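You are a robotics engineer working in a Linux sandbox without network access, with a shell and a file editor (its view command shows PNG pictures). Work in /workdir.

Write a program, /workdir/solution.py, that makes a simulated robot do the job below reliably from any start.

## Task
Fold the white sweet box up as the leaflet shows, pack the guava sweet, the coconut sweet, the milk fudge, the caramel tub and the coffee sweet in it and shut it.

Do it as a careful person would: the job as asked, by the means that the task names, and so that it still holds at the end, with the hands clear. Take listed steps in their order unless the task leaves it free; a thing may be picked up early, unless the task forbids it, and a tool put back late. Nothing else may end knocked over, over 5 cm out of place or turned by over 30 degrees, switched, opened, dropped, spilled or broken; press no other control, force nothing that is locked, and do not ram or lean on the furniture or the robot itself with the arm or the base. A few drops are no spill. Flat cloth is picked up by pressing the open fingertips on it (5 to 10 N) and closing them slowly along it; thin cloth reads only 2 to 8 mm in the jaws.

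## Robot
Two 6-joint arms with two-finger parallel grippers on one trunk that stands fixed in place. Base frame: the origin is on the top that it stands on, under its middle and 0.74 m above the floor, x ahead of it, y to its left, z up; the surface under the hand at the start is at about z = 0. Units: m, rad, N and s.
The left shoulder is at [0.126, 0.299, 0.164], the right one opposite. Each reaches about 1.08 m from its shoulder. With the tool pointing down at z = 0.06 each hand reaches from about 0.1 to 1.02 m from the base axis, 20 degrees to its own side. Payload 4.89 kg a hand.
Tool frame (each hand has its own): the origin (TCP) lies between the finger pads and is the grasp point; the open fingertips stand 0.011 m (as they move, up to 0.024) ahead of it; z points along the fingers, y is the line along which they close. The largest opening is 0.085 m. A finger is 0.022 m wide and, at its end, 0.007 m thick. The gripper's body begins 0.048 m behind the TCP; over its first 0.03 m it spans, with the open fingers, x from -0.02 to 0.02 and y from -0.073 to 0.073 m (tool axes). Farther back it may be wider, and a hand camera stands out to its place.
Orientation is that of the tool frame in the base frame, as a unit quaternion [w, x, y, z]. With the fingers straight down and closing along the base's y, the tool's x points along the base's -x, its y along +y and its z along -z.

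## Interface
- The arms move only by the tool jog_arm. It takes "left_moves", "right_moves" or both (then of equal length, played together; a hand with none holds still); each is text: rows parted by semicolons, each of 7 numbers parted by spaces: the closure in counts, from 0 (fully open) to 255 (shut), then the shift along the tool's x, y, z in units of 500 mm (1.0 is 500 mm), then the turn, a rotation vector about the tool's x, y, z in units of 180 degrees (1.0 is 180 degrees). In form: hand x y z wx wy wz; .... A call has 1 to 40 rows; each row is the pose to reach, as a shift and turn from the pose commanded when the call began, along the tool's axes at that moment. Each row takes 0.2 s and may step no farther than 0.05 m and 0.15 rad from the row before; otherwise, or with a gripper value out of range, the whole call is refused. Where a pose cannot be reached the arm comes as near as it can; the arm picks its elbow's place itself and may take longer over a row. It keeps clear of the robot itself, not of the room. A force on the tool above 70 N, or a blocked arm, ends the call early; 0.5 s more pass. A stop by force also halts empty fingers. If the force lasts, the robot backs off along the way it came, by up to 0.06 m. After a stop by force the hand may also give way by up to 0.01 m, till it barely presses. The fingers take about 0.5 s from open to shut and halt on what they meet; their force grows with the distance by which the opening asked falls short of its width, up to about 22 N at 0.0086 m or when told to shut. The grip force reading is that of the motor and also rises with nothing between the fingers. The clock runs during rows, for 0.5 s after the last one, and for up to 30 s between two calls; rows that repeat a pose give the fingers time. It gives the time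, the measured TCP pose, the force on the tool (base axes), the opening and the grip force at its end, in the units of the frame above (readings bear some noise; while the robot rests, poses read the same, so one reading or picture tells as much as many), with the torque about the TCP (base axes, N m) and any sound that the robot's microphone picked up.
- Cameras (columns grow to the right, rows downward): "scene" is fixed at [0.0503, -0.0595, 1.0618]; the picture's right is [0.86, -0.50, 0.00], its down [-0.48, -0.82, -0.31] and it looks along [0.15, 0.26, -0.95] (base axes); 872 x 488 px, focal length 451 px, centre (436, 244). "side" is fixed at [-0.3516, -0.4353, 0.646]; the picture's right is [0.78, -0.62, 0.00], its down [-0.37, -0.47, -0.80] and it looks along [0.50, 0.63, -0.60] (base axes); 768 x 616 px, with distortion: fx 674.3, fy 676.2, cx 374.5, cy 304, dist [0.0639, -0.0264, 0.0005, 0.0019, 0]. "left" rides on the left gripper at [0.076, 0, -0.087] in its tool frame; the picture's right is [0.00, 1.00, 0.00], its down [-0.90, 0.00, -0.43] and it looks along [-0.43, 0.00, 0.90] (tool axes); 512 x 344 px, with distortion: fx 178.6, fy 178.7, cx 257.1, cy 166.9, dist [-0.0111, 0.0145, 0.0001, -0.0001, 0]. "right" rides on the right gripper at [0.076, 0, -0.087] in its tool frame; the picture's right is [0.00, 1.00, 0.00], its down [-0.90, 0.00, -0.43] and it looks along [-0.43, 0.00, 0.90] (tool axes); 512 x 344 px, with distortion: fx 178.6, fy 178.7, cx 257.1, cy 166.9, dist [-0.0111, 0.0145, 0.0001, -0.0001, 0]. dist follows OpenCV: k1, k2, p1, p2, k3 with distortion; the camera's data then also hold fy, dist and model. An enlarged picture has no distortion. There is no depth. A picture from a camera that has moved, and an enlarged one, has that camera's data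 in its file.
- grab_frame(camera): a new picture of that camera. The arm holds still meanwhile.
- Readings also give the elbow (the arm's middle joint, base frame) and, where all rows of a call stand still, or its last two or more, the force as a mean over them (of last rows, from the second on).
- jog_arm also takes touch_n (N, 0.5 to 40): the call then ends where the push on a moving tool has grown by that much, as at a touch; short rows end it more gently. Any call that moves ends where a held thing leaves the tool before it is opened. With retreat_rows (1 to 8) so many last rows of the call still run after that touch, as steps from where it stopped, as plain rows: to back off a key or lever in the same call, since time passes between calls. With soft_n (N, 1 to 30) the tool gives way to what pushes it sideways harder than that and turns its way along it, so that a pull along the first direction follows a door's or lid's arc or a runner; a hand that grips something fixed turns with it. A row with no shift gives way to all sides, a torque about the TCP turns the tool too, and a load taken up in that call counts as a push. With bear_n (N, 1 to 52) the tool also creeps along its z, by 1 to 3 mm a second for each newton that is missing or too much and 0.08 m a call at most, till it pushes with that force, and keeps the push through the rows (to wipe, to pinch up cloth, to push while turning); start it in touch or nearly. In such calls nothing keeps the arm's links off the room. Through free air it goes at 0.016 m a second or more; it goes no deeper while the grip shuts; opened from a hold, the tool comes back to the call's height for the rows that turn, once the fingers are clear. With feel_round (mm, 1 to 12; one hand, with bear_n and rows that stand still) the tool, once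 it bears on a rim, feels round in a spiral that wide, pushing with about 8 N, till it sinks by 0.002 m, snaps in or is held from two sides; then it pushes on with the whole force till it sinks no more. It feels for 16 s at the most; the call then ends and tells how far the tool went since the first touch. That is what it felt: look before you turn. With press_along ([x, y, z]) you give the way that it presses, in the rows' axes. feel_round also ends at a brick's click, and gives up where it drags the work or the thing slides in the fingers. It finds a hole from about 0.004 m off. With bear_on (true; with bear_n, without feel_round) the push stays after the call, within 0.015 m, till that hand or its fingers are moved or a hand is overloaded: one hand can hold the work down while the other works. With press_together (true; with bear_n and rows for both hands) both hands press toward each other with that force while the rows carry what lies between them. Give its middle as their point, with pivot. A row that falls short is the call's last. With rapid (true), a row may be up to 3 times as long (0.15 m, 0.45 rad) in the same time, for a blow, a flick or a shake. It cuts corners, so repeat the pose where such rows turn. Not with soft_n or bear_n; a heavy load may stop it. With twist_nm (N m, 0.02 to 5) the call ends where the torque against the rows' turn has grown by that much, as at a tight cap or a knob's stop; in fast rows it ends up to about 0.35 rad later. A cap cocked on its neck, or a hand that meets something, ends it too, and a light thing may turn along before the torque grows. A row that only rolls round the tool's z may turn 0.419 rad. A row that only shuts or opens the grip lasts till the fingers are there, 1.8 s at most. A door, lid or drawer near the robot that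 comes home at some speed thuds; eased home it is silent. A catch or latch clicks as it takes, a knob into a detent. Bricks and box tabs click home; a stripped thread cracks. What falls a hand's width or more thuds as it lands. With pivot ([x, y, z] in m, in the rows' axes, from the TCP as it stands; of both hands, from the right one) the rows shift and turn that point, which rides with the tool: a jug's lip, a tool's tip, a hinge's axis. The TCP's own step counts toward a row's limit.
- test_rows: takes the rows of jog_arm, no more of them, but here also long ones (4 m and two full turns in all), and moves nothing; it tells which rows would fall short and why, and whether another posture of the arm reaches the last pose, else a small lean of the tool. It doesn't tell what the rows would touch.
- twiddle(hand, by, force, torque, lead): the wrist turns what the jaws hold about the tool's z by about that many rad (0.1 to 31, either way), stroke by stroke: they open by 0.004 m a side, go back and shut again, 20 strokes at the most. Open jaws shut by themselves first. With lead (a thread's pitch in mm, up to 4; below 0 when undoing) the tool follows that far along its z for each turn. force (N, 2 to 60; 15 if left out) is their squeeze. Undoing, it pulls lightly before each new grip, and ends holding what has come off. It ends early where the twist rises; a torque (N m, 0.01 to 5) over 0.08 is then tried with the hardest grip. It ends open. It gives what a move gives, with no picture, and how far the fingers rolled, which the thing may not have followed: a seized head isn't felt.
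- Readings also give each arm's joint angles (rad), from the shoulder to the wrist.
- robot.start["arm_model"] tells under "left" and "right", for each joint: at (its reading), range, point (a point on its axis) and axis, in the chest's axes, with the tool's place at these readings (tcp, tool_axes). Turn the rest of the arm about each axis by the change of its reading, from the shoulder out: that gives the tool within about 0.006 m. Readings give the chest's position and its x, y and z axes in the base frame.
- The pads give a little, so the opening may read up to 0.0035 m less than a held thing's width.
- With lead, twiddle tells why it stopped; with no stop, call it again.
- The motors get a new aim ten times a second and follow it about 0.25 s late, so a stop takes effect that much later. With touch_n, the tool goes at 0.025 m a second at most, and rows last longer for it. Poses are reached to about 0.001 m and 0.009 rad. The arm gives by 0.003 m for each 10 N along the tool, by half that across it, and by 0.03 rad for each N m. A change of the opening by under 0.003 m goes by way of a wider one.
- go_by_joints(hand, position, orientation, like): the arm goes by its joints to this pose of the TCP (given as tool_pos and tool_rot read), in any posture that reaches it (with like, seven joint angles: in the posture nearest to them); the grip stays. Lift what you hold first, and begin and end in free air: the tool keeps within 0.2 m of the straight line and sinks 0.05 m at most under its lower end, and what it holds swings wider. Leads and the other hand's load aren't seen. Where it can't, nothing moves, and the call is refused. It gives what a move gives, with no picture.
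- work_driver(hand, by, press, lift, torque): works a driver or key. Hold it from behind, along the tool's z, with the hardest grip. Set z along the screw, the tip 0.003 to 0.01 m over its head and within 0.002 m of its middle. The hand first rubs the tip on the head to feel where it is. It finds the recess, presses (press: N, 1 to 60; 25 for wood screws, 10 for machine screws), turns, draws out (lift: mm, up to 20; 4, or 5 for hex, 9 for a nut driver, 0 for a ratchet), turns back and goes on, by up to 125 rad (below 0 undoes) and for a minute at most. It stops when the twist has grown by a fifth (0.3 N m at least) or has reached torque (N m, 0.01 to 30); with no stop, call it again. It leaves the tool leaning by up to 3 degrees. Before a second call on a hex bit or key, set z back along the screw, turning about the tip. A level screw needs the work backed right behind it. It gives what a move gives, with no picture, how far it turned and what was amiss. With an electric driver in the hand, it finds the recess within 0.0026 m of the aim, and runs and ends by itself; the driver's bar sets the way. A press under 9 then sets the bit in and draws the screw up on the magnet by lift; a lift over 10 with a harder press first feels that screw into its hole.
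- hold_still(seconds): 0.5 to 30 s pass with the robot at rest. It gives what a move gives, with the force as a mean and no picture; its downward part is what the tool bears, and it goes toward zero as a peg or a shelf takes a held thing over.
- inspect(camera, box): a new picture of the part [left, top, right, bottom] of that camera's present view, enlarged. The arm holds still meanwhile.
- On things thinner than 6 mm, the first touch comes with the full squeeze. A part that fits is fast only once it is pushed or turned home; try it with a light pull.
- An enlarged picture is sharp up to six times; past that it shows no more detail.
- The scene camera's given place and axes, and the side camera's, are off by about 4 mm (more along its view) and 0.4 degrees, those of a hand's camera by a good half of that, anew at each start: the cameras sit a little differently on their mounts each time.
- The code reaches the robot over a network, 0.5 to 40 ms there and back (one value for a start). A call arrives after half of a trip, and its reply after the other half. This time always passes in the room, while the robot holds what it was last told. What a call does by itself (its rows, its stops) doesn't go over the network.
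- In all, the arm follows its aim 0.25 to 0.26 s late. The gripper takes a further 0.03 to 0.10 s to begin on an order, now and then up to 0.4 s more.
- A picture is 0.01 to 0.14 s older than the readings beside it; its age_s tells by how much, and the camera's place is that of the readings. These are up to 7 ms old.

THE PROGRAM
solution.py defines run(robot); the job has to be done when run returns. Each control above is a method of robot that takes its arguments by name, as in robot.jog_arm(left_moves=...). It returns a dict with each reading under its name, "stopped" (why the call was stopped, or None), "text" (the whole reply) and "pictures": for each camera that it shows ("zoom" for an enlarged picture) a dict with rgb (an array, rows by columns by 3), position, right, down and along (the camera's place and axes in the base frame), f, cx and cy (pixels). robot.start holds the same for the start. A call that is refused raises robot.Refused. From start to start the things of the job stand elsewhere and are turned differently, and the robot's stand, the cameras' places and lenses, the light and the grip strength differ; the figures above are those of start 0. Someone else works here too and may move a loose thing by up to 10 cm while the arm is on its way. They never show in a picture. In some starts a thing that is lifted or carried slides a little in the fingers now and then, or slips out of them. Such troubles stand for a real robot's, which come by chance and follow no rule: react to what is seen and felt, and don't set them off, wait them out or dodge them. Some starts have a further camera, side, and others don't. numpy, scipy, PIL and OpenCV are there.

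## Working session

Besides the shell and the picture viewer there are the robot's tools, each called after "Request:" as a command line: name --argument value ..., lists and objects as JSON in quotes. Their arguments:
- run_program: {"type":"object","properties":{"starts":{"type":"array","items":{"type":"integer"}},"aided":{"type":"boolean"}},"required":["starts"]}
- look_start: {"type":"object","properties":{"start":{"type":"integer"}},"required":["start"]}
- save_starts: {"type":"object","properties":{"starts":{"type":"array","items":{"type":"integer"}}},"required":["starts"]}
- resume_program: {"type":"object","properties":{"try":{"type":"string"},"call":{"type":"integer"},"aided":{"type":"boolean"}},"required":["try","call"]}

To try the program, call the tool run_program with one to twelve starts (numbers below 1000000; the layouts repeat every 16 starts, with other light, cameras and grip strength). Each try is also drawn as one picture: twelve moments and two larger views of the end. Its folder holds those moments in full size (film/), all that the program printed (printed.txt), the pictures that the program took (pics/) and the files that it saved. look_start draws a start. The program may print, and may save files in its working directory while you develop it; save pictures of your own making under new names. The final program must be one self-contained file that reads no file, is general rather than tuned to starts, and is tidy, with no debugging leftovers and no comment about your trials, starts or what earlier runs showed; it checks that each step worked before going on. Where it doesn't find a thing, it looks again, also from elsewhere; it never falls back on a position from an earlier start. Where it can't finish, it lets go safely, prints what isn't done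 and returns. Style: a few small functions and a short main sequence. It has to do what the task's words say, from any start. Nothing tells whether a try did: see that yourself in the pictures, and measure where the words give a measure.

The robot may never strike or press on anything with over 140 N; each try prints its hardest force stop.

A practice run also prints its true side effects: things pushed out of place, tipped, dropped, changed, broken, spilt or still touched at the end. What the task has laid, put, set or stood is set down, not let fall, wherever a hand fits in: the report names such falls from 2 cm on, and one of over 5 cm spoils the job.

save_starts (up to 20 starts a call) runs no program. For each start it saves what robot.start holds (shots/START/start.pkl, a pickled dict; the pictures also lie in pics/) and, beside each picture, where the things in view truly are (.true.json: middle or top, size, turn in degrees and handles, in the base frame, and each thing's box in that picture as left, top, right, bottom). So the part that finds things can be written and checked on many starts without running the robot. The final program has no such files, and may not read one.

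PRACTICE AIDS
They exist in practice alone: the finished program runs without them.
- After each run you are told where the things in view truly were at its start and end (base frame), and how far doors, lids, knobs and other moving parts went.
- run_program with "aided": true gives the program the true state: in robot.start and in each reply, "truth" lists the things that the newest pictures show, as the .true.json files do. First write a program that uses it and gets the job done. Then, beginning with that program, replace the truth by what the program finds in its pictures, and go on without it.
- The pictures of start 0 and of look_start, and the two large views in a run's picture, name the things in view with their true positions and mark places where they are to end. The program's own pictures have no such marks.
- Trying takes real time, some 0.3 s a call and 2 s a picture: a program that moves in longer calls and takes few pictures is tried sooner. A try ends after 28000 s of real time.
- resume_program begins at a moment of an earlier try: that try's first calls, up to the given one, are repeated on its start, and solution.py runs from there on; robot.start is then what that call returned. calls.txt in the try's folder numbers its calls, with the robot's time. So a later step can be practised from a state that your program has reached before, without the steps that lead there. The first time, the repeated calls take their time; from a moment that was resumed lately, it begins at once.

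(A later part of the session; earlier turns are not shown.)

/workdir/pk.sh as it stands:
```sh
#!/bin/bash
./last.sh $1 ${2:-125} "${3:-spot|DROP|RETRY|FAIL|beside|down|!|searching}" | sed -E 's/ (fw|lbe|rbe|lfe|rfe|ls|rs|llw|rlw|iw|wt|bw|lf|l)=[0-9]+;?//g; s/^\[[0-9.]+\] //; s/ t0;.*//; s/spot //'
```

```bash
cd /workdir; cat src/b_see.py src/b_vote.py src/b_watch.py
```

```text
# ---------------------------------------------------------------- the blank

def symmetric(*half):
    return [*half, *[(-x, y) for x, y in half[::-1]]]


def blank_panels():
    """name: (parent, nearest point of its hinge line, corners), in mm on the flat blank."""
    panels = {"base": (None, (0, 1), symmetric((91.5, -84), (91.5, 84))),
              "front": ("base", (0, 84), symmetric((93, 84), (93, 135))),
              "rim": ("front", (0, 135), symmetric((88, 135), (88, 140.5))),
              "inner": ("rim", (0, 140.5), symmetric((88, 140.5), (85, 188))),
              "back": ("base", (0, -84), symmetric((92, -84), (92, -133))),
              "lid": ("back", (0, -133), symmetric((88, -133), (88, -291))),
              "flap": ("lid", (0, -291), symmetric((83, -291), (71, -332)))}
    for side in (-1, 1):
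        wall = ("wall", side)
        half = {wall: ("base", (91.5, 0), [(91.5, -81), (140.5, -81), (140.5, 81), (91.5, 81)]),
                ("tab", side): ("inner", (0, 188), [(31, 188), (33, 191), (65, 191), (67, 188)]),
                ("wing", side): ("lid", (88, 0), [(88, -140), (98, -143), (112, -158), (128.5, -184), (128.5, -268), (88, -284)])}
        for end, tip in ((-1, 136.5), (1, 142)):
            corners = [(94.5, 81), (94.5, tip), (128, tip), (138.5, tip - 20), (138.5, 81)]
            half["ear", side, end] = (wall, (0, end * 81), np.multiply(corners, (1, end)))
        panels.update({name: (parent, np.multiply(hinge, (side, 1)), np.multiply(corners, (side, 1)))
                       for name, (parent, hinge, corners) in half.items()})
    return panels


def along_outline(corners, spacing):
    """Evenly spaced points on a polygon, with the direction of its side at each."""
    points, directions = [], []
    for start, end in zip(np.array(corners, float), np.roll(corners, -1, axis=0)):
        length = np.linalg.norm(end - start)
        count = max(1, round(length / spacing))
        points += [start + (end - start) * (k + 0.5) / count for k in range(count)]
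        directions += [(end - start) / length] * count
    return np.array(points), np.array(directions)


PANELS = blank_panels()
EDGES = np.array([[index, *point, z, *(point + direction), z]
                  for index, (_, _, corners) in enumerate(PANELS.values())
                  for point, direction in zip(*along_outline(corners, 4)) for z in (-1.5, 1.5)])


def fold_up(state, panel, points):
    """Where points of the flat blank lie for a state (x, y, yaw, and each panel's angle)."""
    turns, shifts = {None: about("z", state[2])}, {None: np.array([state[0], state[1], 1.5])}
    for (name, (parent, hinge, _)), angle in zip(PANELS.items(), state[3:]):
        hinge = np.array([*hinge, 0.0])
        turn = cv2.Rodrigues(np.array([hinge[1], -hinge[0], 0]) * np.radians(angle) / np.hypot(*hinge[:2]))[0]
        turns[name], shifts[name] = turns[parent] @ turn, shifts[parent] + turns[parent] @ (hinge - turn @ hinge)
    turns, shifts = (np.array([table[name] for name in PANELS])[np.asarray(panel, int)] for table in (turns, shifts))
    return ((turns @ points[..., None])[..., 0] + shifts) / 1000


# ---------------------------------------------------------------- pictures

def ramp(values, low, high):
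    return np.clip((values - low) / (high - low), 0, 1)


def sample(image, pixels):
    pixels = np.clip(pixels, -9, 9999).astype(np.float32)
    rows = pixels.reshape(-1, pixels.shape[-2], 2)
    return cv2.remap(image, rows, None, cv2.INTER_LINEAR, borderValue=np.nan).reshape(pixels.shape[:-1])


def colour_cast(picture):
    """How far the log colours of the table, the commonest warm thing in view, are off plain wood."""
    logs = np.log(picture["rgb"].reshape(-1, 3) + 8.0)
    warmth = logs[:, 0] - logs[:, 2]
    warm = (warmth > 0.12) & (warmth < 0.65) & (logs[:, 1] > 4.4)
    wood = np.median((logs - logs[:, 1:2])[warm], axis=0)
    return wood - (0.13, 0, -0.25)


class View:
    """A picture without distortion and colour cast; mount is its camera's shift (mm) and turn."""

    def __init__(self, picture, flip, cast, hand=None, mount=np.zeros(6)):
        self.hand, self.mount, self.position = hand, mount, picture["position"] * flip
        self.axes = np.column_stack([picture[name] * flip for name in ("right", "down", "along")])
        self.lens = np.array([[picture["f"], 0, picture["cx"] - 0.5],
                              [0, picture.get("fy", picture["f"]), picture["cy"] - 0.5], [0, 0, 1]])
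        rgb = cv2.undistort(picture["rgb"].astype(np.float32), self.lens, np.array(picture.get("dist", np.zeros(5))))
        self.red, self.green, self.blue = cv2.split(np.float32(np.log(cv2.GaussianBlur(rgb, (0, 0), 0.6) + 8) - cast))
        self.wood = ramp(self.red - self.blue, 0.04, 0.32)

    def pixels(self, points):
        local = ((points - self.position) @ self.axes - self.mount[:3] / 1000) @ cv2.Rodrigues(np.radians(self.mount[3:]))[0]
        return local @ self.lens[:2].T / np.maximum(local[..., 2:], 0.01)


def silhouette(view, state):
    """The rows of EDGES that bound the box in this view, their pixels and the outward normals."""
    points, ahead = (view.pixels(fold_up(state, EDGES[:, 0], EDGES[:, k:k + 3])) for k in (1, 4))
    cover = np.zeros(np.multiply(view.wood.shape, 3), np.float32)
    for index, (_, _, corners) in enumerate(PANELS.values()):
        slab = np.array([(x, y, z) for x, y in corners for z in (-1.5, 1.5)])
        hull = cv2.convexHull(np.int32(np.round(3 * view.pixels(fold_up(state, [index], slab)))))
        cv2.fillConvexPoly(cover, hull, 1)
    normals = (ahead - points) @ [[0, 1], [-1, 0]]
    normals /= np.linalg.norm(normals, axis=1, keepdims=True) + 1e-9
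    normals *= np.where(sample(cover, 3 * (points + 2 * normals)) > 0.5, -1, 1)[:, None]
    inside, beside, outside = (sample(cover, 3 * (points + k * normals)) for k in (-2, 0.8, 3))
    bounding = (inside > 0.5) & (beside < 0.5) & (outside < 0.5)
    return EDGES[bounding], points[bounding], normals[bounding]


def match_edges(view, state, reach):
    """For each point of the silhouette, the nearest step from card to wood within reach pixels."""
    edges, points, normals = silhouette(view, state)
    if not len(edges):
        return edges, points, normals, 0
    offsets = np.arange(-reach - 2, reach + 2.1, 0.5)
    lines = points[:, None] + offsets[:, None] * normals[:, None]
    wood, light = sample(view.wood, lines), sample(view.green, lines)
    step = (wood[:, 8:] - wood[:, :-8] > 0.55) & (light[:, :-8] > np.maximum(light[:, 8:] - 0.35, 4.2))
    crossing = step & (wood[:, 4:-4] <= 0.5) & (wood[:, 5:-3] > 0.5)
    with np.errstate(all="ignore"):
        places = np.where(crossing, offsets[4:-4] + 0.5 * (0.5 - wood[:, 4:-4]) / (wood[:, 5:-3] - wood[:, 4:-4]), np.inf)
    place = places[np.arange(len(places)), np.abs(places).argmin(axis=1)]
    found = np.isfinite(place)
    bare = np.sum(sample(view.wood, points - 2.5 * normals) > 0.7)
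    return edges[found], points[found] + place[found, None] * normals[found], normals[found], bare


def fit_box(views, state, spread, mount_spread=np.zeros(6)):
    """Fit the state and the views' mounts to the views; the spreads say how well they are known.

    Gives the state, or None if it stays uncertain or much of its outline lies on bare wood.
    """
    size, mounts = len(state), {view.hand: view.mount for view in views}
    prior, spread = np.hstack([state, *mounts.values()]), np.hstack([spread, *[mount_spread] * len(mounts)])
    guess, free = prior.copy(), np.flatnonzero(spread)

    def misses(vector):
        for view in views:
            view.mount = vector[size:].reshape(-1, 6)[list(mounts).index(view.hand)]
        return np.concatenate([((view.pixels(fold_up(vector[:size], edges[:, 0], edges[:, 1:4])) - pixels) * normals).sum(axis=1)
                               for view, (edges, pixels, normals, _) in zip(views, matches)])

    for reach in (12, 10, 8, 6, 4, 3, 2, 2, 2):
        matches = [match_edges(view, guess[:size], reach) for view in views]
        miss = misses(guess)
        slopes = np.column_stack([(misses(guess + 0.01 * np.eye(len(guess))[k]) - miss) / 0.01 for k in free])
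        weighted = slopes.T / (1 + (3 * miss / reach) ** 2) ** 2 / (reach / 2) ** 2
        covariance = np.linalg.inv(weighted @ slopes + np.diag(spread[free] ** -2.0))
        guess[free] -= covariance @ (weighted @ miss + (guess - prior)[free] / spread[free] ** 2)
        miss = misses(guess)
    doubt = np.max(np.sqrt(np.diag(covariance)[:3]) * (1, 1, 2))
    agreement = len(miss) / (1 + len(miss) + sum(match[3] for match in matches))
    FIT[:] = doubt, agreement, len(miss)  # dev
    return guess[:size] if doubt < 2 and agreement > 0.8 else None


# ---------------------------------------------------------------- searching

def rectangle(length, width):
    return np.multiply([(1, -1), (1, 1), (-1, 1), (-1, -1)], (length / 2, width / 2))


def disc(width):
    return np.array([(cos(a), sin(a)) for a in range(0, 360, 12)]) * width / 2


def across(corners, spacing, offsets, z):
    """Points (mm) all round an outline, at each of the offsets outward from it."""
    points, directions = along_outline(corners, spacing)
    outward = directions @ [[0, -1], [1, 0]] * np.sign(cv2.contourArea(np.float32(corners), True))
    return np.insert([points + offset * outward for offset in offsets], 2, z, axis=2)


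def sample_placed(view, image, points, places):
    """An image of the view at a thing's points (mm), for each place (x, y, yaw) of the thing."""
    turned = (points[..., :1] + 1j * points[..., 1:2]) * np.exp(1j * np.radians(places[:, 2]))
    world = np.stack([turned.real + places[:, 0], turned.imag + places[:, 1], 0 * turned.real + points[..., 2:]], axis=-1)
    return sample(image, view.pixels(world / 1000))


def best_place(score, middle, reach, step):
    """Search a grid of places round middle, then finer ones round its best. Gives a place and its score."""
    best, reach, step = np.array([middle], float), np.array(reach, float), np.array(step, float)
    for keep in (30, 4, 1):
        grid = np.meshgrid(*[np.arange(-count, count + 1) * size for count, size in zip(np.round(reach / step), step)])
        places = np.unique((best[:, None] + np.stack(grid, axis=-1).reshape(-1, 3)).reshape(-1, 3).round(3), axis=0)
        scores = np.concatenate([score(part) for part in np.array_split(places, 1 + len(places) // 250)])
        best, reach, step = places[np.argsort(-scores)[:keep]], np.minimum(reach, step * 2 / 3), step / 3
    return best[0], scores.max()


def search_wood(views, outline, *region):
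    """Where an outline best parts the wood outside it from a thing that is not wood."""
    def score(places):
        inside, outside = np.concatenate([sample_placed(view, view.wood, outline, places) for view in views], axis=1)
        return np.nan_to_num(outside - inside - 0.5 * (inside > 0.85)).mean(axis=0)
    return best_place(score, *region)


def box_outline(angles):
    flat = [across(corners, 25, (-9, 9), 0) for _, _, corners in PANELS.values()]
    return np.concatenate([fold_up([0, 0, 0, *angles], [index], points) * 1000 for index, points in enumerate(flat)], axis=1)


# name: (outline, printed line, strength of its colour from the log colours)
LABELS = {"guava sweet": (rectangle(52, 36), rectangle(47.8, 32), lambda r, g, b: (r - 1.5 * g + 0.5 * b).clip(0.08)),
          "coconut sweet": (disc(48), disc(40.7), lambda r, g, b: np.minimum(r, b)),
          "milk fudge": (rectangle(44, 44), rectangle(40, 38), lambda r, g, b: (np.minimum(r, g) - b).clip(0.27)),
          "caramel tub": (disc(48), disc(40.7), lambda r, g, b: (b - np.maximum(r, g)).clip(0.05)),
          "coffee sweet": (rectangle(54, 34), rectangle(49.2, 29), lambda r, g, b: (g - np.maximum(r, b)).clip(0.02))}
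DARK_PRINT = ("coconut sweet", "milk fudge")


def search_sweet(view, name, top, near, reach):
    """Where round the frame near a sweet's colour best ends at its outline, with its line inside.

    Gives a frame whose x is the long axis, turned toward -y if it has a choice, and a score up to 2.
    """
    outline, line, colour = LABELS[name]
    strength, light = colour(view.red, view.green, view.blue), view.green * (1 if name in DARK_PRINT else -1)
    edge, line = across(outline, 10, (-6, -2, 2, 4), top - 8), across(line, 5, (-1.6, 0, 1.6), top)

    def score(places):
        deep, inside, outside, clear = sample_placed(view, strength, edge, places)
        before, on, beyond = sample_placed(view, light, line, places)
        contrasts = (deep - clear) / 0.1, (inside - outside) / 0.4, (np.minimum(before, beyond) - on).clip(0) / 0.06
        return np.dot((0.6, 0.4, 1), [np.nan_to_num(np.tanh(contrast)).mean(axis=0) for contrast in contrasts])

    turn = 0 if len(outline) > 4 else 45 if np.ptp(np.ptp(outline, axis=0)) == 0 else 90
    (x, y, yaw), best = best_place(score, (*near.place[:2], -90), (*reach, turn), (6, 6, 15) if turn else (3, 3, 1))
    return Frame(x, y, yaw), best


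# ---------------------------------------------------------------- keeping track

LOOK = {LEFT: TABLE.tool(-100, 195, 140, -90, -15), RIGHT: TABLE.tool(165, 190, 140, 90, 15)}
LOOK_BACK = TABLE.tool(220, 150, 160, 0, 15)
ELSEWHERE = np.array([(0, 0, 0), (0, 0, 0.05), (0, -0.03, 0.07)])       # shifts of a pose for further looks


class Eyes:
    """Looks with the hand cameras, and keeps where the box and the board lie and how the box is folded."""

    def __init__(self, arms):
        self.arms, self.box, self.board = arms, None, None
        self.angles = dict.fromkeys(PANELS, 0)
        self.casts, self.mounts = {}, {hand: np.zeros(6) for hand in HANDS}

    def view(self, hand, pose):
        self.arms.go(hand, pose, STAY)
        camera = self.arms.real[hand]
        reply = self.arms.robot.grab_frame(camera=camera)
        snapped(self.arms, camera, self.angles, reply)  # dev
        picture = reply["pictures"][camera]
        cast = self.casts.setdefault(camera, colour_cast(picture))
        return View(picture, self.arms.flip, cast, hand, self.mounts[hand])

    def fit(self, views, mount_spread=np.zeros(6), play=2.5):
        """Fit the box to the views from its last place, or else from the best place round that."""
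        angles = np.array(list(self.angles.values()))
        spread = np.r_[50, 50, 20, np.where(angles, play, 0)]
        state = fit_box(views, np.r_[self.box.place, angles], spread, mount_spread)
        if state is None:
            log('   searching', FIT)  # dev
            place, _ = search_wood(views, box_outline(angles), self.box.place, (120, 120, 32), (10, 10, 4))
            state = fit_box(views, np.r_[place, angles], spread, mount_spread)
        if state is not None:
            self.box = Frame(*state[:3])
        fitted(self.arms, state)  # dev
        return state

    def find_box(self, hand, pose=None):
        for shift in ELSEWHERE:
            if self.fit([self.view(hand, shifted(pose or LOOK[hand], shift))]) is not None:
                return self.box
        raise Failed("the box is not to be seen")

    def guide(self, hand, action, *arguments, pose=None):
        """Let the hand act on the box; if that fails it draws back, looks again and repeats it."""
        for _ in range(2):
            try:
                return action(self.arms, hand, self.box, *arguments)
            except Failed as trouble:
                print(f"Trying again: {trouble}.")
                log('RETRY', trouble)  # dev
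                self.arms.withdraw(hand)
                self.find_box(hand, pose)
        return action(self.arms, hand, self.box, *arguments)
```

```bash
cd /workdir; cat src/c_fold.py
```

```text
# ---------------------------------------------------------------- holding and carrying

PARK = {LEFT: TABLE.tool(-190, 200, 120, -90, -10), RIGHT: TABLE.tool(215, 130, 130, 90, 5)}
JAWS_ACROSS_WALL = {LEFT: -90, RIGHT: 90}


def park(arms, hand):
    arms.rise(hand)
    arms.go(hand, PARK[hand])


def pin(arms, hand, box, x, y, posture, depth=6.5):
    """Hold the base down with the shut fingers; posture is (yaw, lean_x, lean_y) on the table."""
    spot = box.moved(x, y, -box.yaw)
    touch = spot.tool(0, 0, 3, *posture)
    inward = touch[1][:, 2] / -touch[1][2, 2] * [0.75, 0.75, 1] / 1000
    arms.go(hand, *[spot.tool(0, 0, z, *posture) for z in (85, 10, 7, 5, 3)],
            *[shifted(touch, inward * mm) for mm in (2, 4, 3 + depth)], STAY)
    say(arms, 'pin', hand)  # dev
    require(arms.force(hand)[2] > 4 and arms.tips(hand)[2] < 0.02, "the base is not held down")


def pinch(arms, hand, what, *way, least=1.5, most=5.5):
    """Go along way, shut the jaws at its end and check that card is between them."""
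    arms.go(hand, *way[:-1], shut(way[-1]), STAY, STAY)
    say(arms, 'pinch ' + what, hand)  # dev
    require(least < arms.gap(hand) < most, f"the {what} is not between the fingers")


def frames_through(box, *goals):
    frames = []
    for goal in goals:
        count = 1 + int(abs(goal.yaw - box.yaw) / 6)
        frames += [Frame(*place) for place in np.linspace(box.place, goal.place, count + 1)[1:]]
        box = goal
    return frames


def carry_by_wall(arms, hand, box, goals, y, lean_y, leans):
    """Slide and turn the box by a side wall, gripped at y; leans are the wall's at first and at last."""
    side, frames = SIDE[hand], frames_through(box, *goals)

    def at(frame, lean, height, gap, out=0):
        position, axes, grip = frame.tool(0, 0, height, JAWS_ACROSS_WALL[hand], 0, lean_y, gap)
        tilt = frame.axes @ about("y", side * lean) @ frame.axes.T
        return frame.point(side * (91.5 + out), y, 1.5) + tilt @ (position - frame.origin), tilt @ axes, grip

    pinch(arms, hand, "side wall", at(box, leans[0], 85, 40), STAY, *[at(box, leans[0], 22, gap) for gap in (40, 20, 8, 3)])
    arms.go(hand, *[shut(at(frame, lean, 22, 3)) for frame, lean in zip(frames, np.linspace(*leans, len(frames) + 1)[1:])],
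            STAY, step=0.015)
    say(arms, 'carried', hand)  # dev
    end, out = (goals[-1], leans[1]), 10 - leans[1] / 2
    arms.go(hand, at(*end, 22, 12), at(*end, 22, 44, out), STAY, at(*end, 85, 44, out))


def carry_by_front(arms, hand, box, goals):
    def at(frame, height, gap):
        return frame.tool(40, 81, height, 180, 20, 0, gap)

    pinch(arms, hand, "front wall", at(box, 80, 40), STAY, *[at(box, 18, gap) for gap in (40, 16, 9)], least=7, most=12)
    arms.go(hand, *[shut(at(frame, 18, 9)) for frame in frames_through(box, *goals)], STAY, step=0.01)
    say(arms, 'carried', hand)  # dev
    arms.go(hand, at(goals[-1], 18, 36), STAY, at(goals[-1], 80, 36))


# ---------------------------------------------------------------- walls and ears

def feel_edge(arms, hand, hinge, length, at, push):
    """Set the fingertip down beyond a flat panel and push on its edge.

    hinge has x pointing out along the panel, and at(r, z) is the finger's pose against it.
    Gives how much farther out than thought the edge lies and the r and z of the push, or None.
    """
    z = -0.3
    arms.go(hand, at(length + 7, 70), STAY, *[at(length + 7, height) for height in (8, 5, 3, 1, z)], STAY, STAY, STAY)
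    while arms.force(hand)[2] < 1.6 and z > -2.5:
        z -= 0.6
        arms.go(hand, at(length + 7, z), STAY, STAY, STAY)
    r = length - 1.5
    while r > length - 14:
        arms.go(hand, at(r, z), STAY, STAY, step=0.003)
        force = arms.force(hand) @ hinge.axes[:, 0]
        if force > push:
            free = at(length, z)
            log('   edge', round(float(hinge.local(arms.pose(hand)[0])[0] - hinge.local(free[0])[0]), 1), 'r', round(r - length, 1), 'f', round(force, 1), 'z', round(z, 1))  # dev
            return hinge.local(arms.pose(hand)[0])[0] - hinge.local(free[0])[0], r, z
        r -= (1.5 * push - force) / 3.5
    say(arms, 'no edge', hand)  # dev
    return None


def fold_wall(arms, hand, box, y, lean_y, lean):
    """Lever a side wall up by its edge, then crease it well past upright so that it stays."""
    side, length = SIDE[hand], 49

    def at(r, z, lean=-3):
        return hinge.tool(r + 4.6, 0, z, 90, lean, lean_y * side)

    for attempt in range(5):
        hinge = box.moved(side * 91.5, y + (0, 4, -4)[attempt % 3], 90 - 90 * side)
        edge = feel_edge(arms, hand, hinge, length, at, 8)
        if edge:
            hinge, z = hinge.moved(edge[0], 0), edge[2]
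            arms.go(hand, *[at(length * cos(a) - 3, 0.97 * length * sin(a) + z) for a in (0, 2, 5, 9, 14, 20, 27, 33)], STAY)
            say(arms, 'first', hand)  # dev
            arms.go(hand, at(length + 4, 0.4 * length), at(length + 4, 1.5), at(length - 1, 1.5), step=0.015)
            arms.go(hand, *[at(length * cos(a) - 3, length * (sin(a) - 0.2) + 1.5) for a in (12, 16, 22, 30, 40, 50, 60)], STAY)
            say(arms, 'second', hand)  # dev
            if np.linalg.norm(arms.force(hand)) > 5:
                break
        arms.rise(hand, 30)
    else:
        raise Failed("a side wall does not come up")
    arms.go(hand, *[at(r, z, lean) for r, z in ((-15, 33), (-35, 24), (-41, 14), (-43, 9), (-43, 6))], STAY, step=0.012)
    say(arms, 'over', hand)  # dev
    require(arms.force(hand)[2] > 8, "a side wall is not creased")
    arms.wait(6)
    arms.go(hand, *[at(r, z, lean) for r, z in ((-35, 24), (-12, 34), (12, 36), (12, 75))], step=0.02)
    say(arms, 'set', hand)  # dev


def fold_ear(arms, hand, box, end, lean_y, lean_out):
    """Sweep an ear round against the inside of its wall, pinch the crease, and set the wall upright."""
    side = SIDE[hand]

    def at(inward, beyond, gap, lean=0, z=11):
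        """The inner finger's place from the ear's hinge."""
        return box.tool(side * (91.5 - inward + gap / 2), end * (81 + beyond), z,
                        JAWS_ACROSS_WALL[hand], side * lean_out * lean, lean_y, gap)

    # the ear would jam on the flat panels beside it if its wall leant inward
    arms.go(hand, at(20, -27, 40, z=75), STAY, at(20, -27, 40, z=30), at(4, -27, 32, z=30), at(-6, -27, 30, z=30), STAY,
            at(6, -27, 32, z=30), at(6, -27, 32, z=75))
    say(arms, 'leant', hand)  # dev
    arms.go(hand, at(-58, 22, 8, 1, 75), STAY, at(-58, 22, 8, 1), STAY)
    say(arms, 'beside', hand)  # dev
    arms.go(hand, at(-32, 22, 8, 1), at(-20, 32, 14, 1), at(-5, 41, 22, 1), at(14, 42, 38, 1), at(34, 26, 60, 1),
            at(33, 8, 60, 0.6), at(31, -10, 58, 0.2), at(26, -27, 52), STAY, step=0.01)
    say(arms, 'swept', hand)  # dev
    arms.go(hand, at(15, -27, 28), at(8, -27, 14), at(4, -27, 5), STAY, STAY, STAY)
    say(arms, 'pinched', hand)  # dev
    require(6.3 < arms.gap(hand) < 12, "an ear is not folded in")
    arms.go(hand, *[at(gap - 4, -27, gap) for gap in (24, 38, 52, 62, 70)], STAY, STAY, step=0.015)
    say(arms, 'opened', hand)  # dev
    arms.go(hand, at(60, -30, 70), at(60, -30, 70, z=45), at(52, -22, 70, z=75), step=0.015)
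    say(arms, 'ear', hand)  # dev


def raise_front(arms, hand, box):
    """Lift the front panels by their outer edge till the wall stands."""
    length = 104

    def at(r, z, roll=0):
        return hinge.tool(r + 5.4, 0, z, 85, -2, roll)

    def lift(r, z):
        arms.go(hand, at(r, z + 1, 10), at(r, z + 2, 20), at(r - 0.5, z + 3, 30), STAY, STAY)
        say(arms, 'rolled', hand)  # dev
        for angles in ((8, 12, 16), (20, 25, 30), (36, 42, 48), (54, 60, 66)):
            bends = [(a, a + min(a, 22)) for a in angles]
            arms.go(hand, *[at(r - length + 51 * cos(a) + 53 * cos(b) + 1.5 * sin(b), z + 51 * sin(a) + 53 * sin(b) - 11, 30)
                            for a, b in bends], STAY, STAY, STAY, step=0.008)
            say(arms, f'up{angles[-1]}', hand)  # dev
            if angles[-1] <= 30 and np.linalg.norm(arms.force(hand)) < 2.5:
                return False
        return True

    for attempt in range(5):
        hinge = box.moved((12, 7, 15)[attempt % 3], 84, 90)
        edge = feel_edge(arms, hand, hinge, length, at, 6 + attempt / 2)
        if edge and lift(*edge[1:]):
            return
        arms.rise(hand, 30)
    raise Failed("the front wall does not come up")


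def over_front(hinge, r, z, gap=0, lean=0):
    """The jaws across the front wall, with the inner finger's face at r from its hinge."""
    axes = hinge.axes @ about("y", lean) @ about("z", 90) @ DOWN
    return jaws(hinge.point(r + gap / 2 * cos(lean), 0, z - gap / 2 * sin(lean)), axes[:, 2], axes[:, 1], gap)


def roll_over(arms, hand, hinge):
    """Fold the rim and the inner wall down over the ears."""
    arms.go(hand, *[over_front(hinge, *place) for place in ((10, 86), (-11, 84, 0, 8), (-27, 77, 0, 12))], STAY, step=0.01)
    say(arms, 'up', hand)  # dev
    arms.go(hand, *[over_front(hinge, -27, 77, gap, 12 - gap / 10) for gap in range(6, 49, 6)], STAY)
    for place in ((-33, 68.7, 48, 7), (-36.5, 56, 48, 6), (-35.6, 43.4, 42, 4), (-30.5, 32, 35, 2),
                  (-27, 22, 31), (-27, 13, 31), (-24, 6, 27)):
        arms.go(hand, over_front(hinge, *place), STAY, step=0.006)
        say(arms, f'at{place[1]}', hand)  # dev
        require(arms.force(hand)[2] < 22, "the inner wall does not go down")
    squeeze(arms, hand, hinge)


def squeeze(arms, hand, hinge):
    for middle, z in ((-7, 6), (-4, 6), (-2, 7), (0, 8), (0, 11), (1, 14)):     # the arm helps the inner finger
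        arms.go(hand, shut(over_front(hinge, middle - 5, z, 10)), STAY, STAY, STAY)
        say(arms, 'squeeze', hand)  # dev
        if arms.gap(hand) < 12:
            break
    require(arms.gap(hand) < 12, "the inner wall does not close on the ears")
    arms.go(hand, over_front(hinge, -8, z, 10), over_front(hinge, -18, z, 30), STAY, STAY, over_front(hinge, -18, 75, 30))
    say(arms, 'open', hand)  # dev


def lock_tabs(arms, hand, hinge, clicks):
    """Press on the rim; if the tabs stick, draw the inner wall down between the sliding fingers."""
    for _ in range(3):
        arms.go(hand, *[hinge.tool(-5, 12, z, 90) for z in (75, 75, 75, 57)])
        for z in (52, 49, 46, 43):
            arms.go(hand, hinge.tool(-5, 12, z, 90), STAY, STAY)
            say(arms, f'rim{z}', hand)  # dev
        arms.rise(hand, 35)
        if arms.heard.count("click") >= clicks + 2:
            return
        places = ((75, 30), (75, 30), (20, 30), (20, 0), (20, 0), (20, 0), (17, 0), (15, 6), (13, 6), (12, 9), (12, 30), (12, 30), (75, 30))
        arms.go(hand, *[over_front(hinge, -3.5 - gap / 2, z, gap) for z, gap in places])
    raise Failed("the tabs do not click home")


def fold_front(arms, hand, box):
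    hinge, clicks = box.moved(12, 84, 90), arms.heard.count("click")
    raise_front(arms, hand, box)
    roll_over(arms, hand, hinge)
    lock_tabs(arms, hand, hinge, clicks)


# ---------------------------------------------------------------- the lid

def lid_frame(box, back, bend):
    """The lid's hinge and axes, with the back wall raised by back and the lid bent on by bend."""
    return box.point(0, -84 - 49 * cos(back), 1.5 + 49 * sin(back)), box.axes @ about("x", -back - bend)


def on_flap(box, back, bend, fold, r, gap, x=0):
    hinge, lid = lid_frame(box, back, bend)
    flap = lid @ about("x", -fold)
    return jaws(hinge + (lid @ [x, -158, 0] - flap[:, 1] * r) / 1000, flap[:, 1], flap[:, 2], gap)


def raise_lid(arms, hand, box):
    """Crease the back wall by swinging the lid up by its flap; it springs back to about half-way."""
    pinch(arms, hand, "lid flap", on_flap(box, 0, 0, 0, 70, 60), STAY, on_flap(box, 0, 0, 0, 18, 60), on_flap(box, 0, 0, 0, 18, 3))
    arms.go(hand, *[shut(on_flap(box, a, min(a / 2, 14), min(0, 51 - a), 18, 3)) for a in range(10, 91, 10)], STAY, step=0.03)
    say(arms, 'lid up', hand)  # dev
    arms.wait(3)
    arms.go(hand, *[shut(on_flap(box, a, a / 5 - 4, min(0, 51 - a), 18, 3)) for a in (80, 70, 60, 50, 45)], STAY, step=0.03)
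    arms.go(hand, on_flap(box, 45, 5, 0, 18, 85), STAY, on_flap(box, 45, 5, 0, 70, 85))
    say(arms, 'free', hand)  # dev


def facing_lid(box):
    """The left hand behind the open lid, its camera on top."""
    hinge, lid = lid_frame(box, 40, 5)
    return jaws(hinge + lid @ [-10, -235, 25] / 1000, lid[:, 1], lid[:, 0], 60)


def fold_wing(arms, hand, box, side):
    """Turn a wing up between the fingers, as far as they fit under it."""
    hinge, lid = lid_frame(box, 45, 5)

    def at(fold, gap=3, off=0):
        wing = lid @ about("y", -side * fold)
        along = wing @ about("z", side * 10)[:, 1]
        tips = hinge + (lid @ [side * 88, -116, 0] + wing[:, 0] * side * 36 - along * off) / 1000
        return jaws(tips, along, -side * wing[:, 2], gap)

    pinch(arms, hand, "lid wing", at(0, 85, 95), STAY, at(0, 85), at(0))
    arms.go(hand, *[shut(at(a)) for a in range(8, 137, 8)], STAY, turn=0.14)
    say(arms, 'rolled', hand)  # dev
    arms.go(hand, *[shut(at(a)) for a in range(128, 87, -8)], STAY, turn=0.14)
    arms.go(hand, at(84, 30), at(76, 30), STAY, at(76, 30, 95))
    say(arms, 'free', hand)  # dev


def crease_wing(arms, hand, box, side):
    """Take the lid's edge between the fingers, sweep the standing wing over and pinch it flat."""
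    hinge, lid = lid_frame(box, 43, 5)
    along = lid @ about("z", side * 24)[:, 1]

    def at(inward, above, gap, off=0):
        """The upper finger's place from the wing's hinge; the free lid hangs about 20 mm lower."""
        tips = hinge + lid @ [side * (88 - inward), -118 - off, above - gap / 2] / 1000
        return jaws(tips, along, -side * lid[:, 2], gap)

    arms.go(hand, at(-20, 20, 33, 80))
    for low in (4, -5, 11):
        arms.go(hand, at(-34, low, 33, 20), at(-34, low, 33), STAY)
        say(arms, 'beside', hand)  # dev
        arms.go(hand, at(-6, low, 33), at(4, 32, 31), at(12, 29, 27), at(17, 25, 23), at(21, 20, 18), STAY, STAY, step=0.006)
        say(arms, 'swept', hand)  # dev
        creased = side * arms.force(hand) @ box.axes[:, 0] > 2
        if creased:
            arms.go(hand, at(21, 10, 10), at(21, 3.5, 5), STAY, STAY, STAY)
            say(arms, 'pinched', hand)  # dev
            arms.wait(6)
        arms.go(hand, at(20, 20, 22), at(6, 22, 30), at(-10, 12, 40), at(-30, 6, 40), STAY, step=0.015)
        if creased:
            arms.go(hand, at(-26, 16, 40, 80), facing_lid(box))
            say(arms, 'creased', hand)  # dev
            return
    raise Failed("a lid wing is not creased")


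def fold_flap(arms, hand, box):
    """Crease the flap only part of the way: its spring is what keeps the lid shut."""
    def at(back, fold, r=22, gap=3):
        return on_flap(box, back, 3, fold, r, gap, x=40)

    pinch(arms, hand, "lid flap", at(42, 0, 75, 85), at(42, -32, 70, 85), STAY, at(42, -32, 22, 85), at(42, -32))
    arms.go(hand, *[shut(at(np.interp(a, (40, 100), (42, 28)), a)) for a in np.linspace(-24, 100, 18)], STAY, turn=0.14)
    say(arms, 'bent', hand)  # dev
    arms.wait(3)
    arms.go(hand, *[shut(at(np.interp(a, (65, 100), (38, 28)), a)) for a in np.linspace(100, 65, 6)],
            at(38, 60, 22, 40), STAY, at(38, 60, 75, 40))
    say(arms, 'free', hand)  # dev


def behind_lid(box, back, bend, along, rise, off=0):
    """The shut fingers, raised by rise, with their tips on the lid's outer face."""
    hinge, lid = lid_frame(box, back, bend)
    axes = box.axes @ about("x", -rise)
    depth = 1.5 + off + 4.2 * abs(cos(back + bend - rise))
    return jaws(hinge + lid @ [0, -along, -depth] / 1000, axes[:, 1], axes[:, 2])


def on_lid(box, slope, beyond, tilt, gap=0, off=0):
    """One finger on top of the nearly shut lid, beyond mm short of its front edge."""
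    hinge, lid = lid_frame(box, 88, 92 - slope)
    axes = lid @ about("x", tilt)
    tips = hinge + (lid @ [0, beyond - 158, -1.5] + axes[:, 2] * gap / 2 - axes[:, 1] * off) / 1000
    return jaws(tips, axes[:, 1], axes[:, 2], gap)


def astride_flap(box, slope, fold, tilt, off=0):
    """One finger on the lid and the other on the flap's face, 24 mm below its crease."""
    beyond = -24 * cos(tilt + fold) / cos(tilt)
    return on_lid(box, slope, beyond, tilt, beyond * sin(tilt) + 24 * sin(tilt + fold) + 3, off)


# (back wall's angle, lid's bend, finger's distance from the lid's hinge), in stretches between checks
FIRST_SWING = (((35, 0, 250), (-2, 0, 230), (-3, 0, 140), (20, 0, 120), (45, 0, 100)),
               ((60, 5, 100), (75, 10, 100), (88, 15, 100), (90, 25, 100), (90, 37, 91)), ((90, 47, 84),),
               ((90, 54, 79), (90, 60, 74), (90, 66, 70)))
LATER_SWING = (((35, 0, 250), (30, 10, 70), (45, 30, 22)), ((55, 48, 18), (70, 53, 18)), ((80, 57, 18), (90, 62, 18)))


def lower_lid(arms, box, swing):
    """The left hand pushes the lid over while the right one keeps the box from sliding."""
    def fence(off, z):
        return box.tool(0, 94.4 + off, z, 90, 0, 38)

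    arms.go(RIGHT, fence(30, 100), STAY, fence(10, 18), fence(0, 18), STAY)
    say(arms, 'fence', 'right')  # dev
    for stretch, step in zip(swing, (0.04, 0.015, 0.015, 0.015)):
        arms.go(LEFT, *[behind_lid(box, back, bend, along, max(0, back + bend - 5) / 5) for back, bend, along in stretch], STAY, step=step)
        say(arms, f's{stretch[-1]}', 'left')  # dev
        require(np.linalg.norm(arms.force(LEFT)) < 12, "the lid does not come down")
    arms.go(RIGHT, fence(20, 40), fence(45, 100), box.tool(0, 130, 125, 0, 0, 10, 60))


def tuck_flap(arms, box):
    """The right hand bends the flap in behind the front wall and presses the lid home."""
    hand, axes = RIGHT, box.axes @ about("x", -25)

    def fence(y, z):
        return jaws(box.point(0, y, z), axes[:, 1], axes[:, 2])

    arms.go(hand, *[astride_flap(box, 24, 58, 68, off) for off in (25, 8, 2)], STAY)
    say(arms, 'on lid', hand)  # dev
    arms.go(LEFT, behind_lid(box, 90, 66, 50, 30, 12), fence(-105, 75), fence(-100, 36), fence(-92, 36), fence(-88, 36), STAY)
    for place in ((23, 60, 67), (22, 70, 60), (21, 82, 51), (20, 95, 43)):
        arms.go(hand, astride_flap(box, *place), STAY, STAY)
        say(arms, f'v{place}', hand)  # dev
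    for fold in (111, 119, 127):
        for slope in (19, 16, 13, 11.5):
            arms.go(hand, astride_flap(box, slope, fold, 36), STAY, STAY)
            say(arms, f'v{slope, fold}', hand)  # dev
        if arms.force(hand)[2] < 5:
            break
    require(arms.force(hand)[2] < 5, "the flap lands on the front wall")
    arms.go(hand, on_lid(box, 11, 23, 50, 36), on_lid(box, 10, 24, 70, 36), on_lid(box, 9, 25, 88, 30), on_lid(box, 9, 25, 88), STAY)
    for slope in (5, 2, 0):
        arms.go(hand, on_lid(box, slope, 25, 90 - slope), STAY)
        say(arms, f'press{slope}', hand)  # dev
        require(arms.force(hand)[2] < 12, "the lid does not go home")
    arms.wait(5)
    arms.go(LEFT, fence(-120, 40), fence(-200, 100))
    arms.go(hand, on_lid(box, 0, 25, 90, 0, 20), STAY, on_lid(box, 0, 25, 90, 0, 90))
    say(arms, 'off', hand)  # dev
```

```bash
cd /workdir; ./pk.sh 063 135 | tail -90; cat /tmp/x2.py; cat last.sh
```

```text
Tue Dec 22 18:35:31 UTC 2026
runs/063_start7/
guav far [262,352,-88] s0.89 err [0.0,0.3] z0.018 t0
guav 100 [261,354,-88] s1.83 err [-0.7,1.7] z0.018 t0
guav 58 [261,354,-88] s1.80 err [-1.3,1.7] z0.018 t0
beside 13 0 20 r: p=[261,346,37] F=[-0.9,-0.1,-0.1] w=49.2 || BOX [77,195,2] -90
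DROPPED guava sweet 176 ([0.179, 0.264, 0.018], -90.0, 90) BOX [77, 195, 2] -90 t
guav far [173,271,-73] s0.58 err [-5.7,7.0] z0.018 t90
guav far [171,268,-90] s0.74 err [-7.6,3.8] z0.018 t90
guav 100 [186,264,-90] s0.64 err [7.0,-0.2] z0.018 t90
guav far [136,280,2] s0.23 err [-43.0,15.7] z0.018 t90
guav far [177,266,-88] s0.71 err [-1.7,2.3] z0.018 t90
guav 100 [172,260,-92] s0.59 err [-7.0,-4.3] z0.018 t90
guav far [245,-6,-90] s0.52 err [66.3,-269.7] z0.018 t90
RETRY lost guava sweet
coco far [257,264,-90] s1.28 err [-1.0,1.7] z0.018 t0
coco 100 [257,264,-90] s1.83 err [-1.0,1.7] z0.018 t0
coco 58 [257,263,-90] s1.84 err [-1.3,1.3] z0.018 t0
beside 13 0 20 r: p=[256,257,36] F=[0.0,-0.2,0.4] w=60.0 || BOX [77,195,2] -90
DROPPED coconut sweet 180 ([0.193, 0.178, 0.009], 174.0, 180) BOX [77, 195, 2] -90 t
coco far [191,183,-90] s0.98 err [-2.3,5.0] z0.009 t180
coco 100 [193,178,-90] s1.04 err [-0.3,0.0] z0.009 t180
coco 58 [191,178,-90] s1.10 err [-2.3,0.3] z0.009 t180
beside 4 90 20 r: p=[197,178,28] F=[-0.4,0.7,0.5] w=61.2 || BOX [77,195,2] -90
coco held [261,263,-90] s0.95 err [-0.3,-1.1] z0.077 t180
down 12.5 r: p=[266,264,37] F=[-0.2,-0.3,5.2] w=45.8 || BOX [77,195,2] -90
coco far [260,270,-90] s1.00 err [-0.7,6.3] z0.018 t180
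coco 100 [257,267,-90] s1.02 err [-4.0,2.7] z0.018 t180
coco 58 [261,265,-90] s1.07 err [0.0,1.0] z0.018 t180
beside 13 0 20 r: p=[260,258,36] F=[0.3,-0.6,-0.2] w=60.4 || BOX [77,195,2] -90
DROPPED coconut sweet 168 ([0.188, 0.222, 0.025], -179.0, 121) BOX [77, 196, 2] -90 t
coco far [187,227,-90] s0.89 err [-0.7,4.7] z0.025 t121
coco 100 [190,224,-90] s0.81 err [1.7,2.0] z0.025 t121
coco far [188,223,-90] s0.94 err [-0.3,0.8] z0.025 t121
coco 100 [185,224,-90] s0.91 err [-2.6,1.8] z0.025 t121
coco 58 [191,223,-90] s0.77 err [2.7,0.8] z0.025 t121
coco 100 [190,224,-90] s0.87 err [2.0,2.1] z0.025 t121
coco 58 [187,223,-90] s0.78 err [-1.0,0.8] z0.025 t121
coco 100 [189,224,-90] s0.84 err [0.7,1.8] z0.025 t121
coco far [15,87,-90] s0.57 err [-173.3,-134.9] z0.025 t121
coco far [187,224,-90] s0.83 err [-0.7,2.3] z0.025 t121
coco 100 [185,224,-90] s0.90 err [-2.7,1.7] z0.025 t121
coco 58 [187,223,-90] s0.78 err [-0.7,0.7] z0.025 t121
coco 100 [190,224,-90] s0.85 err [1.7,2.3] z0.025 t121
coco 58 [187,222,-90] s0.80 err [-1.3,0.3] z0.025 t121
coco 100 [187,224,-90] s0.85 err [-0.7,1.7] z0.025 t121
coco 58 [187,223,-90] s0.78 err [-1.0,0.7] z0.025 t121
coco 100 [186,224,-90] s0.90 err [-2.3,1.7] z0.025 t121
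coco 58 [191,222,-90] s0.76 err [2.7,-0.0] z0.025 t121
coco far [184,237,-90] s0.79 err [-3.7,15.3] z0.025 t121
coco 100 [235,128,-90] s0.76 err [46.7,-94.0] z0.025 t121
RETRY lost coconut sweet
milk far [252,169,-98] s1.05 err [-2.0,-3.0] z0.018 t0
milk 100 [253,174,-98] s1.56 err [-1.3,1.7] z0.018 t0
milk 58 [252,174,-98] s1.68 err [-2.0,1.7] z0.018 t0
beside 13 0 10 r: p=[252,170,36] F=[0.3,0.3,1.0] w=56.9 || BOX [77,196,2] -90
DROPPED milk fudge 182 ([0.213, 0.163, 0.017], -110.0, 162) BOX [77, 196, 2] -90 t
milk far [206,162,-115] s0.94 err [-7.0,-1.3] z0.017 t162
milk 100 [213,162,-112] s1.03 err [0.3,-1.3] z0.017 t162
milk 58 [212,164,-118] s1.07 err [-1.0,0.7] z0.017 t162
 [574.7] ! right hand out of reach, approached as far as the arm can: row 7 (row 7: joint 6 at its end (1 is at the shoulder); short by
beside 4 0 -15 r: p=[217,170,31] F=[-0.7,-2.8,7.7] w=57.3 || BOX [77,196,2] -90
milk held [253,171,-83] s0.78 err [-2.3,1.0] z0.084 t160
down 15.0 r: p=[254,184,42] F=[-0.9,-0.2,3.9] w=46.6 || BOX [77,196,2] -90
milk far [259,176,-88] s0.90 err [4.3,0.3] z0.018 t180
milk 100 [257,177,-90] s1.20 err [2.3,1.0] z0.018 t180
milk 58 [252,179,-90] s1.24 err [-3.0,3.0] z0.018 t180
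beside 13 0 10 r: p=[254,179,37] F=[0.6,0.3,0.2] w=57.1 || BOX [77,196,2] -90
DROPPED milk fudge 176 ([0.22, 0.179, 0.018], -101.0, 0) BOX [77, 195, 2] -90 t
milk far [219,181,-102] s1.00 err [-1.3,2.0] z0.018 t0
milk 100 [218,176,-100] s1.46 err [-2.0,-2.7] z0.018 t0
milk 58 [219,180,-100] s1.62 err [-1.3,0.7] z0.018 t0
beside 13 0 0 r: p=[220,180,36] F=[-0.3,-0.3,0.5] w=56.8 || BOX [77,195,2] -90
milk held [253,174,-88] s1.62 err [-0.7,0.7] z0.079 t1
down 12.5 r: p=[256,179,36] F=[1.0,0.1,3.0] w=43.7 || BOX [77,195,2] -90
milk far [255,178,-88] s1.19 err [-1.3,0.3] z0.018 t0
milk 100 [255,179,-88] s1.59 err [-1.3,1.0] z0.018 t0
milk 58 [255,179,-88] s1.69 err [-1.3,1.0] z0.018 t0
beside 13 0 10 r: p=[256,178,37] F=[0.1,0.0,-0.2] w=56.6 || BOX [77,195,2] -90
DROPPED milk fudge 146 ([0.138, 0.177, 0.025], -86.0, 90) BOX [77, 195, 2] -90 t
cara far [248,84,-90] s1.64 err [-1.0,1.0] z0.018 t0
cara 100 [248,84,-90] s1.73 err [-1.0,1.0] z0.018 t0
cara 58 [248,84,-90] s1.71 err [-1.0,1.0] z0.018 t0
beside 28 0 0 r: p=[257,86,46] F=[-1.8,-1.4,9.4] w=61.0 || BOX [77,195,2] -90
RETRY the caramel tub is not between the fingers
coff far [243,-5,-90] s1.42 err [-1.7,2.0] z0.018 t0
coff 100 [244,-6,-90] s1.71 err [-1.0,1.3] z0.018 t0
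coff 58 [244,-6,-90] s1.74 err [-1.0,1.3] z0.018 t0
beside 38 0 20 r: p=[261,-11,50] F=[0.0,-0.8,7.3] w=47.5 || BOX [77,195,2] -90
RETRY a finger meets something beside the coffee sweet

def pack(arms, eyes, name):
    place, lean = SWEETS[name]
    for x in XS[name[:4]]:
        slot = eyes.box.moved(*place)
        try: sweet = find_sweet(eyes, name)
        except Failed: log('RETRY lost', name); return
        grip = grips_for(eyes, name, sweet)[0]
        try:
            pick_up(arms, grip, sweet, floor_under(eyes, sweet))
            if grip.turn or sweet.x < 220:
                set_down(arms, eyes, grip, eyes.board.moved(0, 180 - 90 * list(SWEETS).index(name), -90))
                sweet = find_sweet(eyes, name); grip = Grip(name, 0, lean); pick_up(arms, grip, sweet, 9)
            arms.rise(RIGHT, -11)
            p = grip.at(Frame(x, 265 - 35 * list(SWEETS).index(name), -90), 64)
            arms.go(RIGHT, p, STAY); arms.go(RIGHT, opened(p, grip.width + 8), STAY, STAY); arms.rise(RIGHT, 30)
        except Failed as t: log('RETRY', t); arms.withdraw(RIGHT); return
        arms.wait(1); t = thing(arms.robot.grab_frame(camera=arms.real[RIGHT]), name); keep(arms, tag='drop', cam=arms.real[RIGHT], angles=[], truth=[])
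        log('DROPPED', name, x, t and (t['centre'], t['yaw'], t.get('tilt')), truth_line(arms.now)[:22])
XS = dict(guav=[176, 168, 152], coco=[180, 168, 150], milk=[182, 176, 146], cara=[174, 142, 154], coff=[172, 146, 152])
STEPS.pop()
#!/bin/bash
# last.sh run-glob [width] [grep]
cd /workdir; date; for d in $(ls -d runs/$1*/); do echo $d; grep -E "${3:-.}" $d/log.txt | sed -E 's/ +/ /g; s/\[ /[/g' | sed -E "s/(rbe|lbe|rfe|lfe|rs|ls|fw|wt|iw)=(88|89|90|91|92);? ?//g" | cut -c1-${2:-200}; done
```

```bash
cd /workdir; cat > dev/drift.py <<'EOF'
import json,sys,numpy as np
from scipy.spatial.transform import Rotation as R
for l in open(sys.argv[1]+'/states.txt'):
    r=json.loads(l)
    if not float(sys.argv[2])<r['time']<float(sys.argv[3]): continue
    a=r['aim']['right']; q=np.roll(r['right_tool_rot'],-1)
    print(round(r['time'],1), np.round((np.array(r['right_tool_pos'])-a[0])*1000,1), np.round(np.degrees((R.from_quat(q)*R.from_matrix(a[1]).inv()).as_rotvec()),1), np.round(r['right_joint angles'],2), r.get('stopped'))
EOF
python3 dev/drift.py runs/063_start7 568 590; grep -n "574.7" runs/063_start7/log.txt | cut -c1-400; grep -n -i "reach" runs/063_start7/calls.txt | head -3
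```

```text
568.1 [ 0.7 -0.   1. ] [-0.  -0.1  0.1] [1.13 0.35 0.   1.83 2.33 1.5  2.7 ] None
569.6 [ 0.5  0.4 -0.2] [-0.1  0.   0.1] [0.91 0.07 0.   1.96 2.32 1.38 2.56] None
569.6 [ 0.5  0.4 -0.2] [-0.1  0.   0.1] [0.91 0.07 0.   1.96 2.32 1.38 2.56] None
571.2 [ 1.2  0.5 -0.3] [-0.1  0.2 -0.2] [1.02 0.25 0.   2.03 2.58 1.39 2.62] None
571.2 [ 1.2  0.5 -0.3] [-0.1  0.2 -0.2] [1.02 0.25 0.   2.03 2.58 1.39 2.62] None
572.5 [ 0.7  0.5 -0.6] [-0.1  0.2 -0.2] [1.   0.33 0.   2.07 2.69 1.39 2.61] None
572.5 [ 0.7  0.5 -0.6] [-0.1  0.2 -0.2] [1.   0.33 0.   2.07 2.69 1.39 2.61] None
574.7 [ 1.5 -2.9 -1.4] [ 4.9 -0.6  4.9] [1.08 0.49 0.   1.62 1.93 1.56 3.06] None
575.6 [ 2.7 -1.7 -1.3] [ 5.  -0.6  5. ] [1.08 0.51 0.   1.63 1.96 1.56 3.06] None
576.6 [ 2.6 -1.6 -1.3] [ 5.  -0.6  5. ] [1.08 0.52 0.   1.64 1.97 1.56 3.06] None
577.5 [ 2.7 -1.4 -1.6] [ 5.  -0.6  5. ] [1.08 0.52 0.   1.64 1.99 1.56 3.06] None
578.4 [ 2.6 -1.2 -1.3] [ 5.  -0.6  5. ] [1.08 0.53 0.   1.65 2.   1.56 3.06] None
579.3 [ 2.1 -0.7 -0.7] [ 5.  -0.6  5. ] [1.08 0.54 0.   1.65 2.   1.56 3.06] None
580.3 [ 2.3 -0.2 -1.2] [ 5.  -0.6  5. ] [1.08 0.55 0.   1.65 2.02 1.56 3.06] None
581.2 [ 2.3 -0.1 -0.5] [ 5.  -0.6  5. ] [1.08 0.55 0.   1.66 2.03 1.56 3.06] None
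582.1 [ 2.8  0.8 -0.6] [ 5.  -0.6  5. ] [1.08 0.56 0.   1.66 2.04 1.56 3.06] None
583.0 [2.3 1.1 2.9] [ 4.9 -1.   4.9] [1.09 0.56 0.   1.66 2.04 1.56 3.06] None
585.2 [ 2.6  0.6 -0.4] [ 5.1 -0.7  4.8] [1.08 0.56 0.   1.66 2.04 1.56 3.06] None
586.3 [ 1.8 -4.8 -0.6] [ 5.1 -0.8  4.8] [1.08 0.46 0.   1.61 1.9  1.56 3.06] None
587.8 [ 0.7 -2.2  1.6] [ 5.2 -0.7  4.6] [1.08 0.51 0.   1.54 1.91 1.66 2.63] None
587.8 [ 0.7 -2.2  1.6] [ 5.2 -0.7  4.6] [1.08 0.51 0.   1.54 1.91 1.66 2.63] None
588.6 [ 1.1 -0.7  0.5] [ 5.2 -0.7  4.5] [1.08 0.53 0.   1.56 1.94 1.66 2.63] None
589.7 [-0.2  1.6  1. ] [ 5.3 -0.7  4.5] [1.08 0.56 0.   1.57 1.98 1.66 2.63] None
70:   [574.7] ! right hand out of reach, approached as far as the arm can: row 7 (row 7: joint 6 at its end (1 is at the shoulder); short by 0.004 m and 0.122 rad)
```

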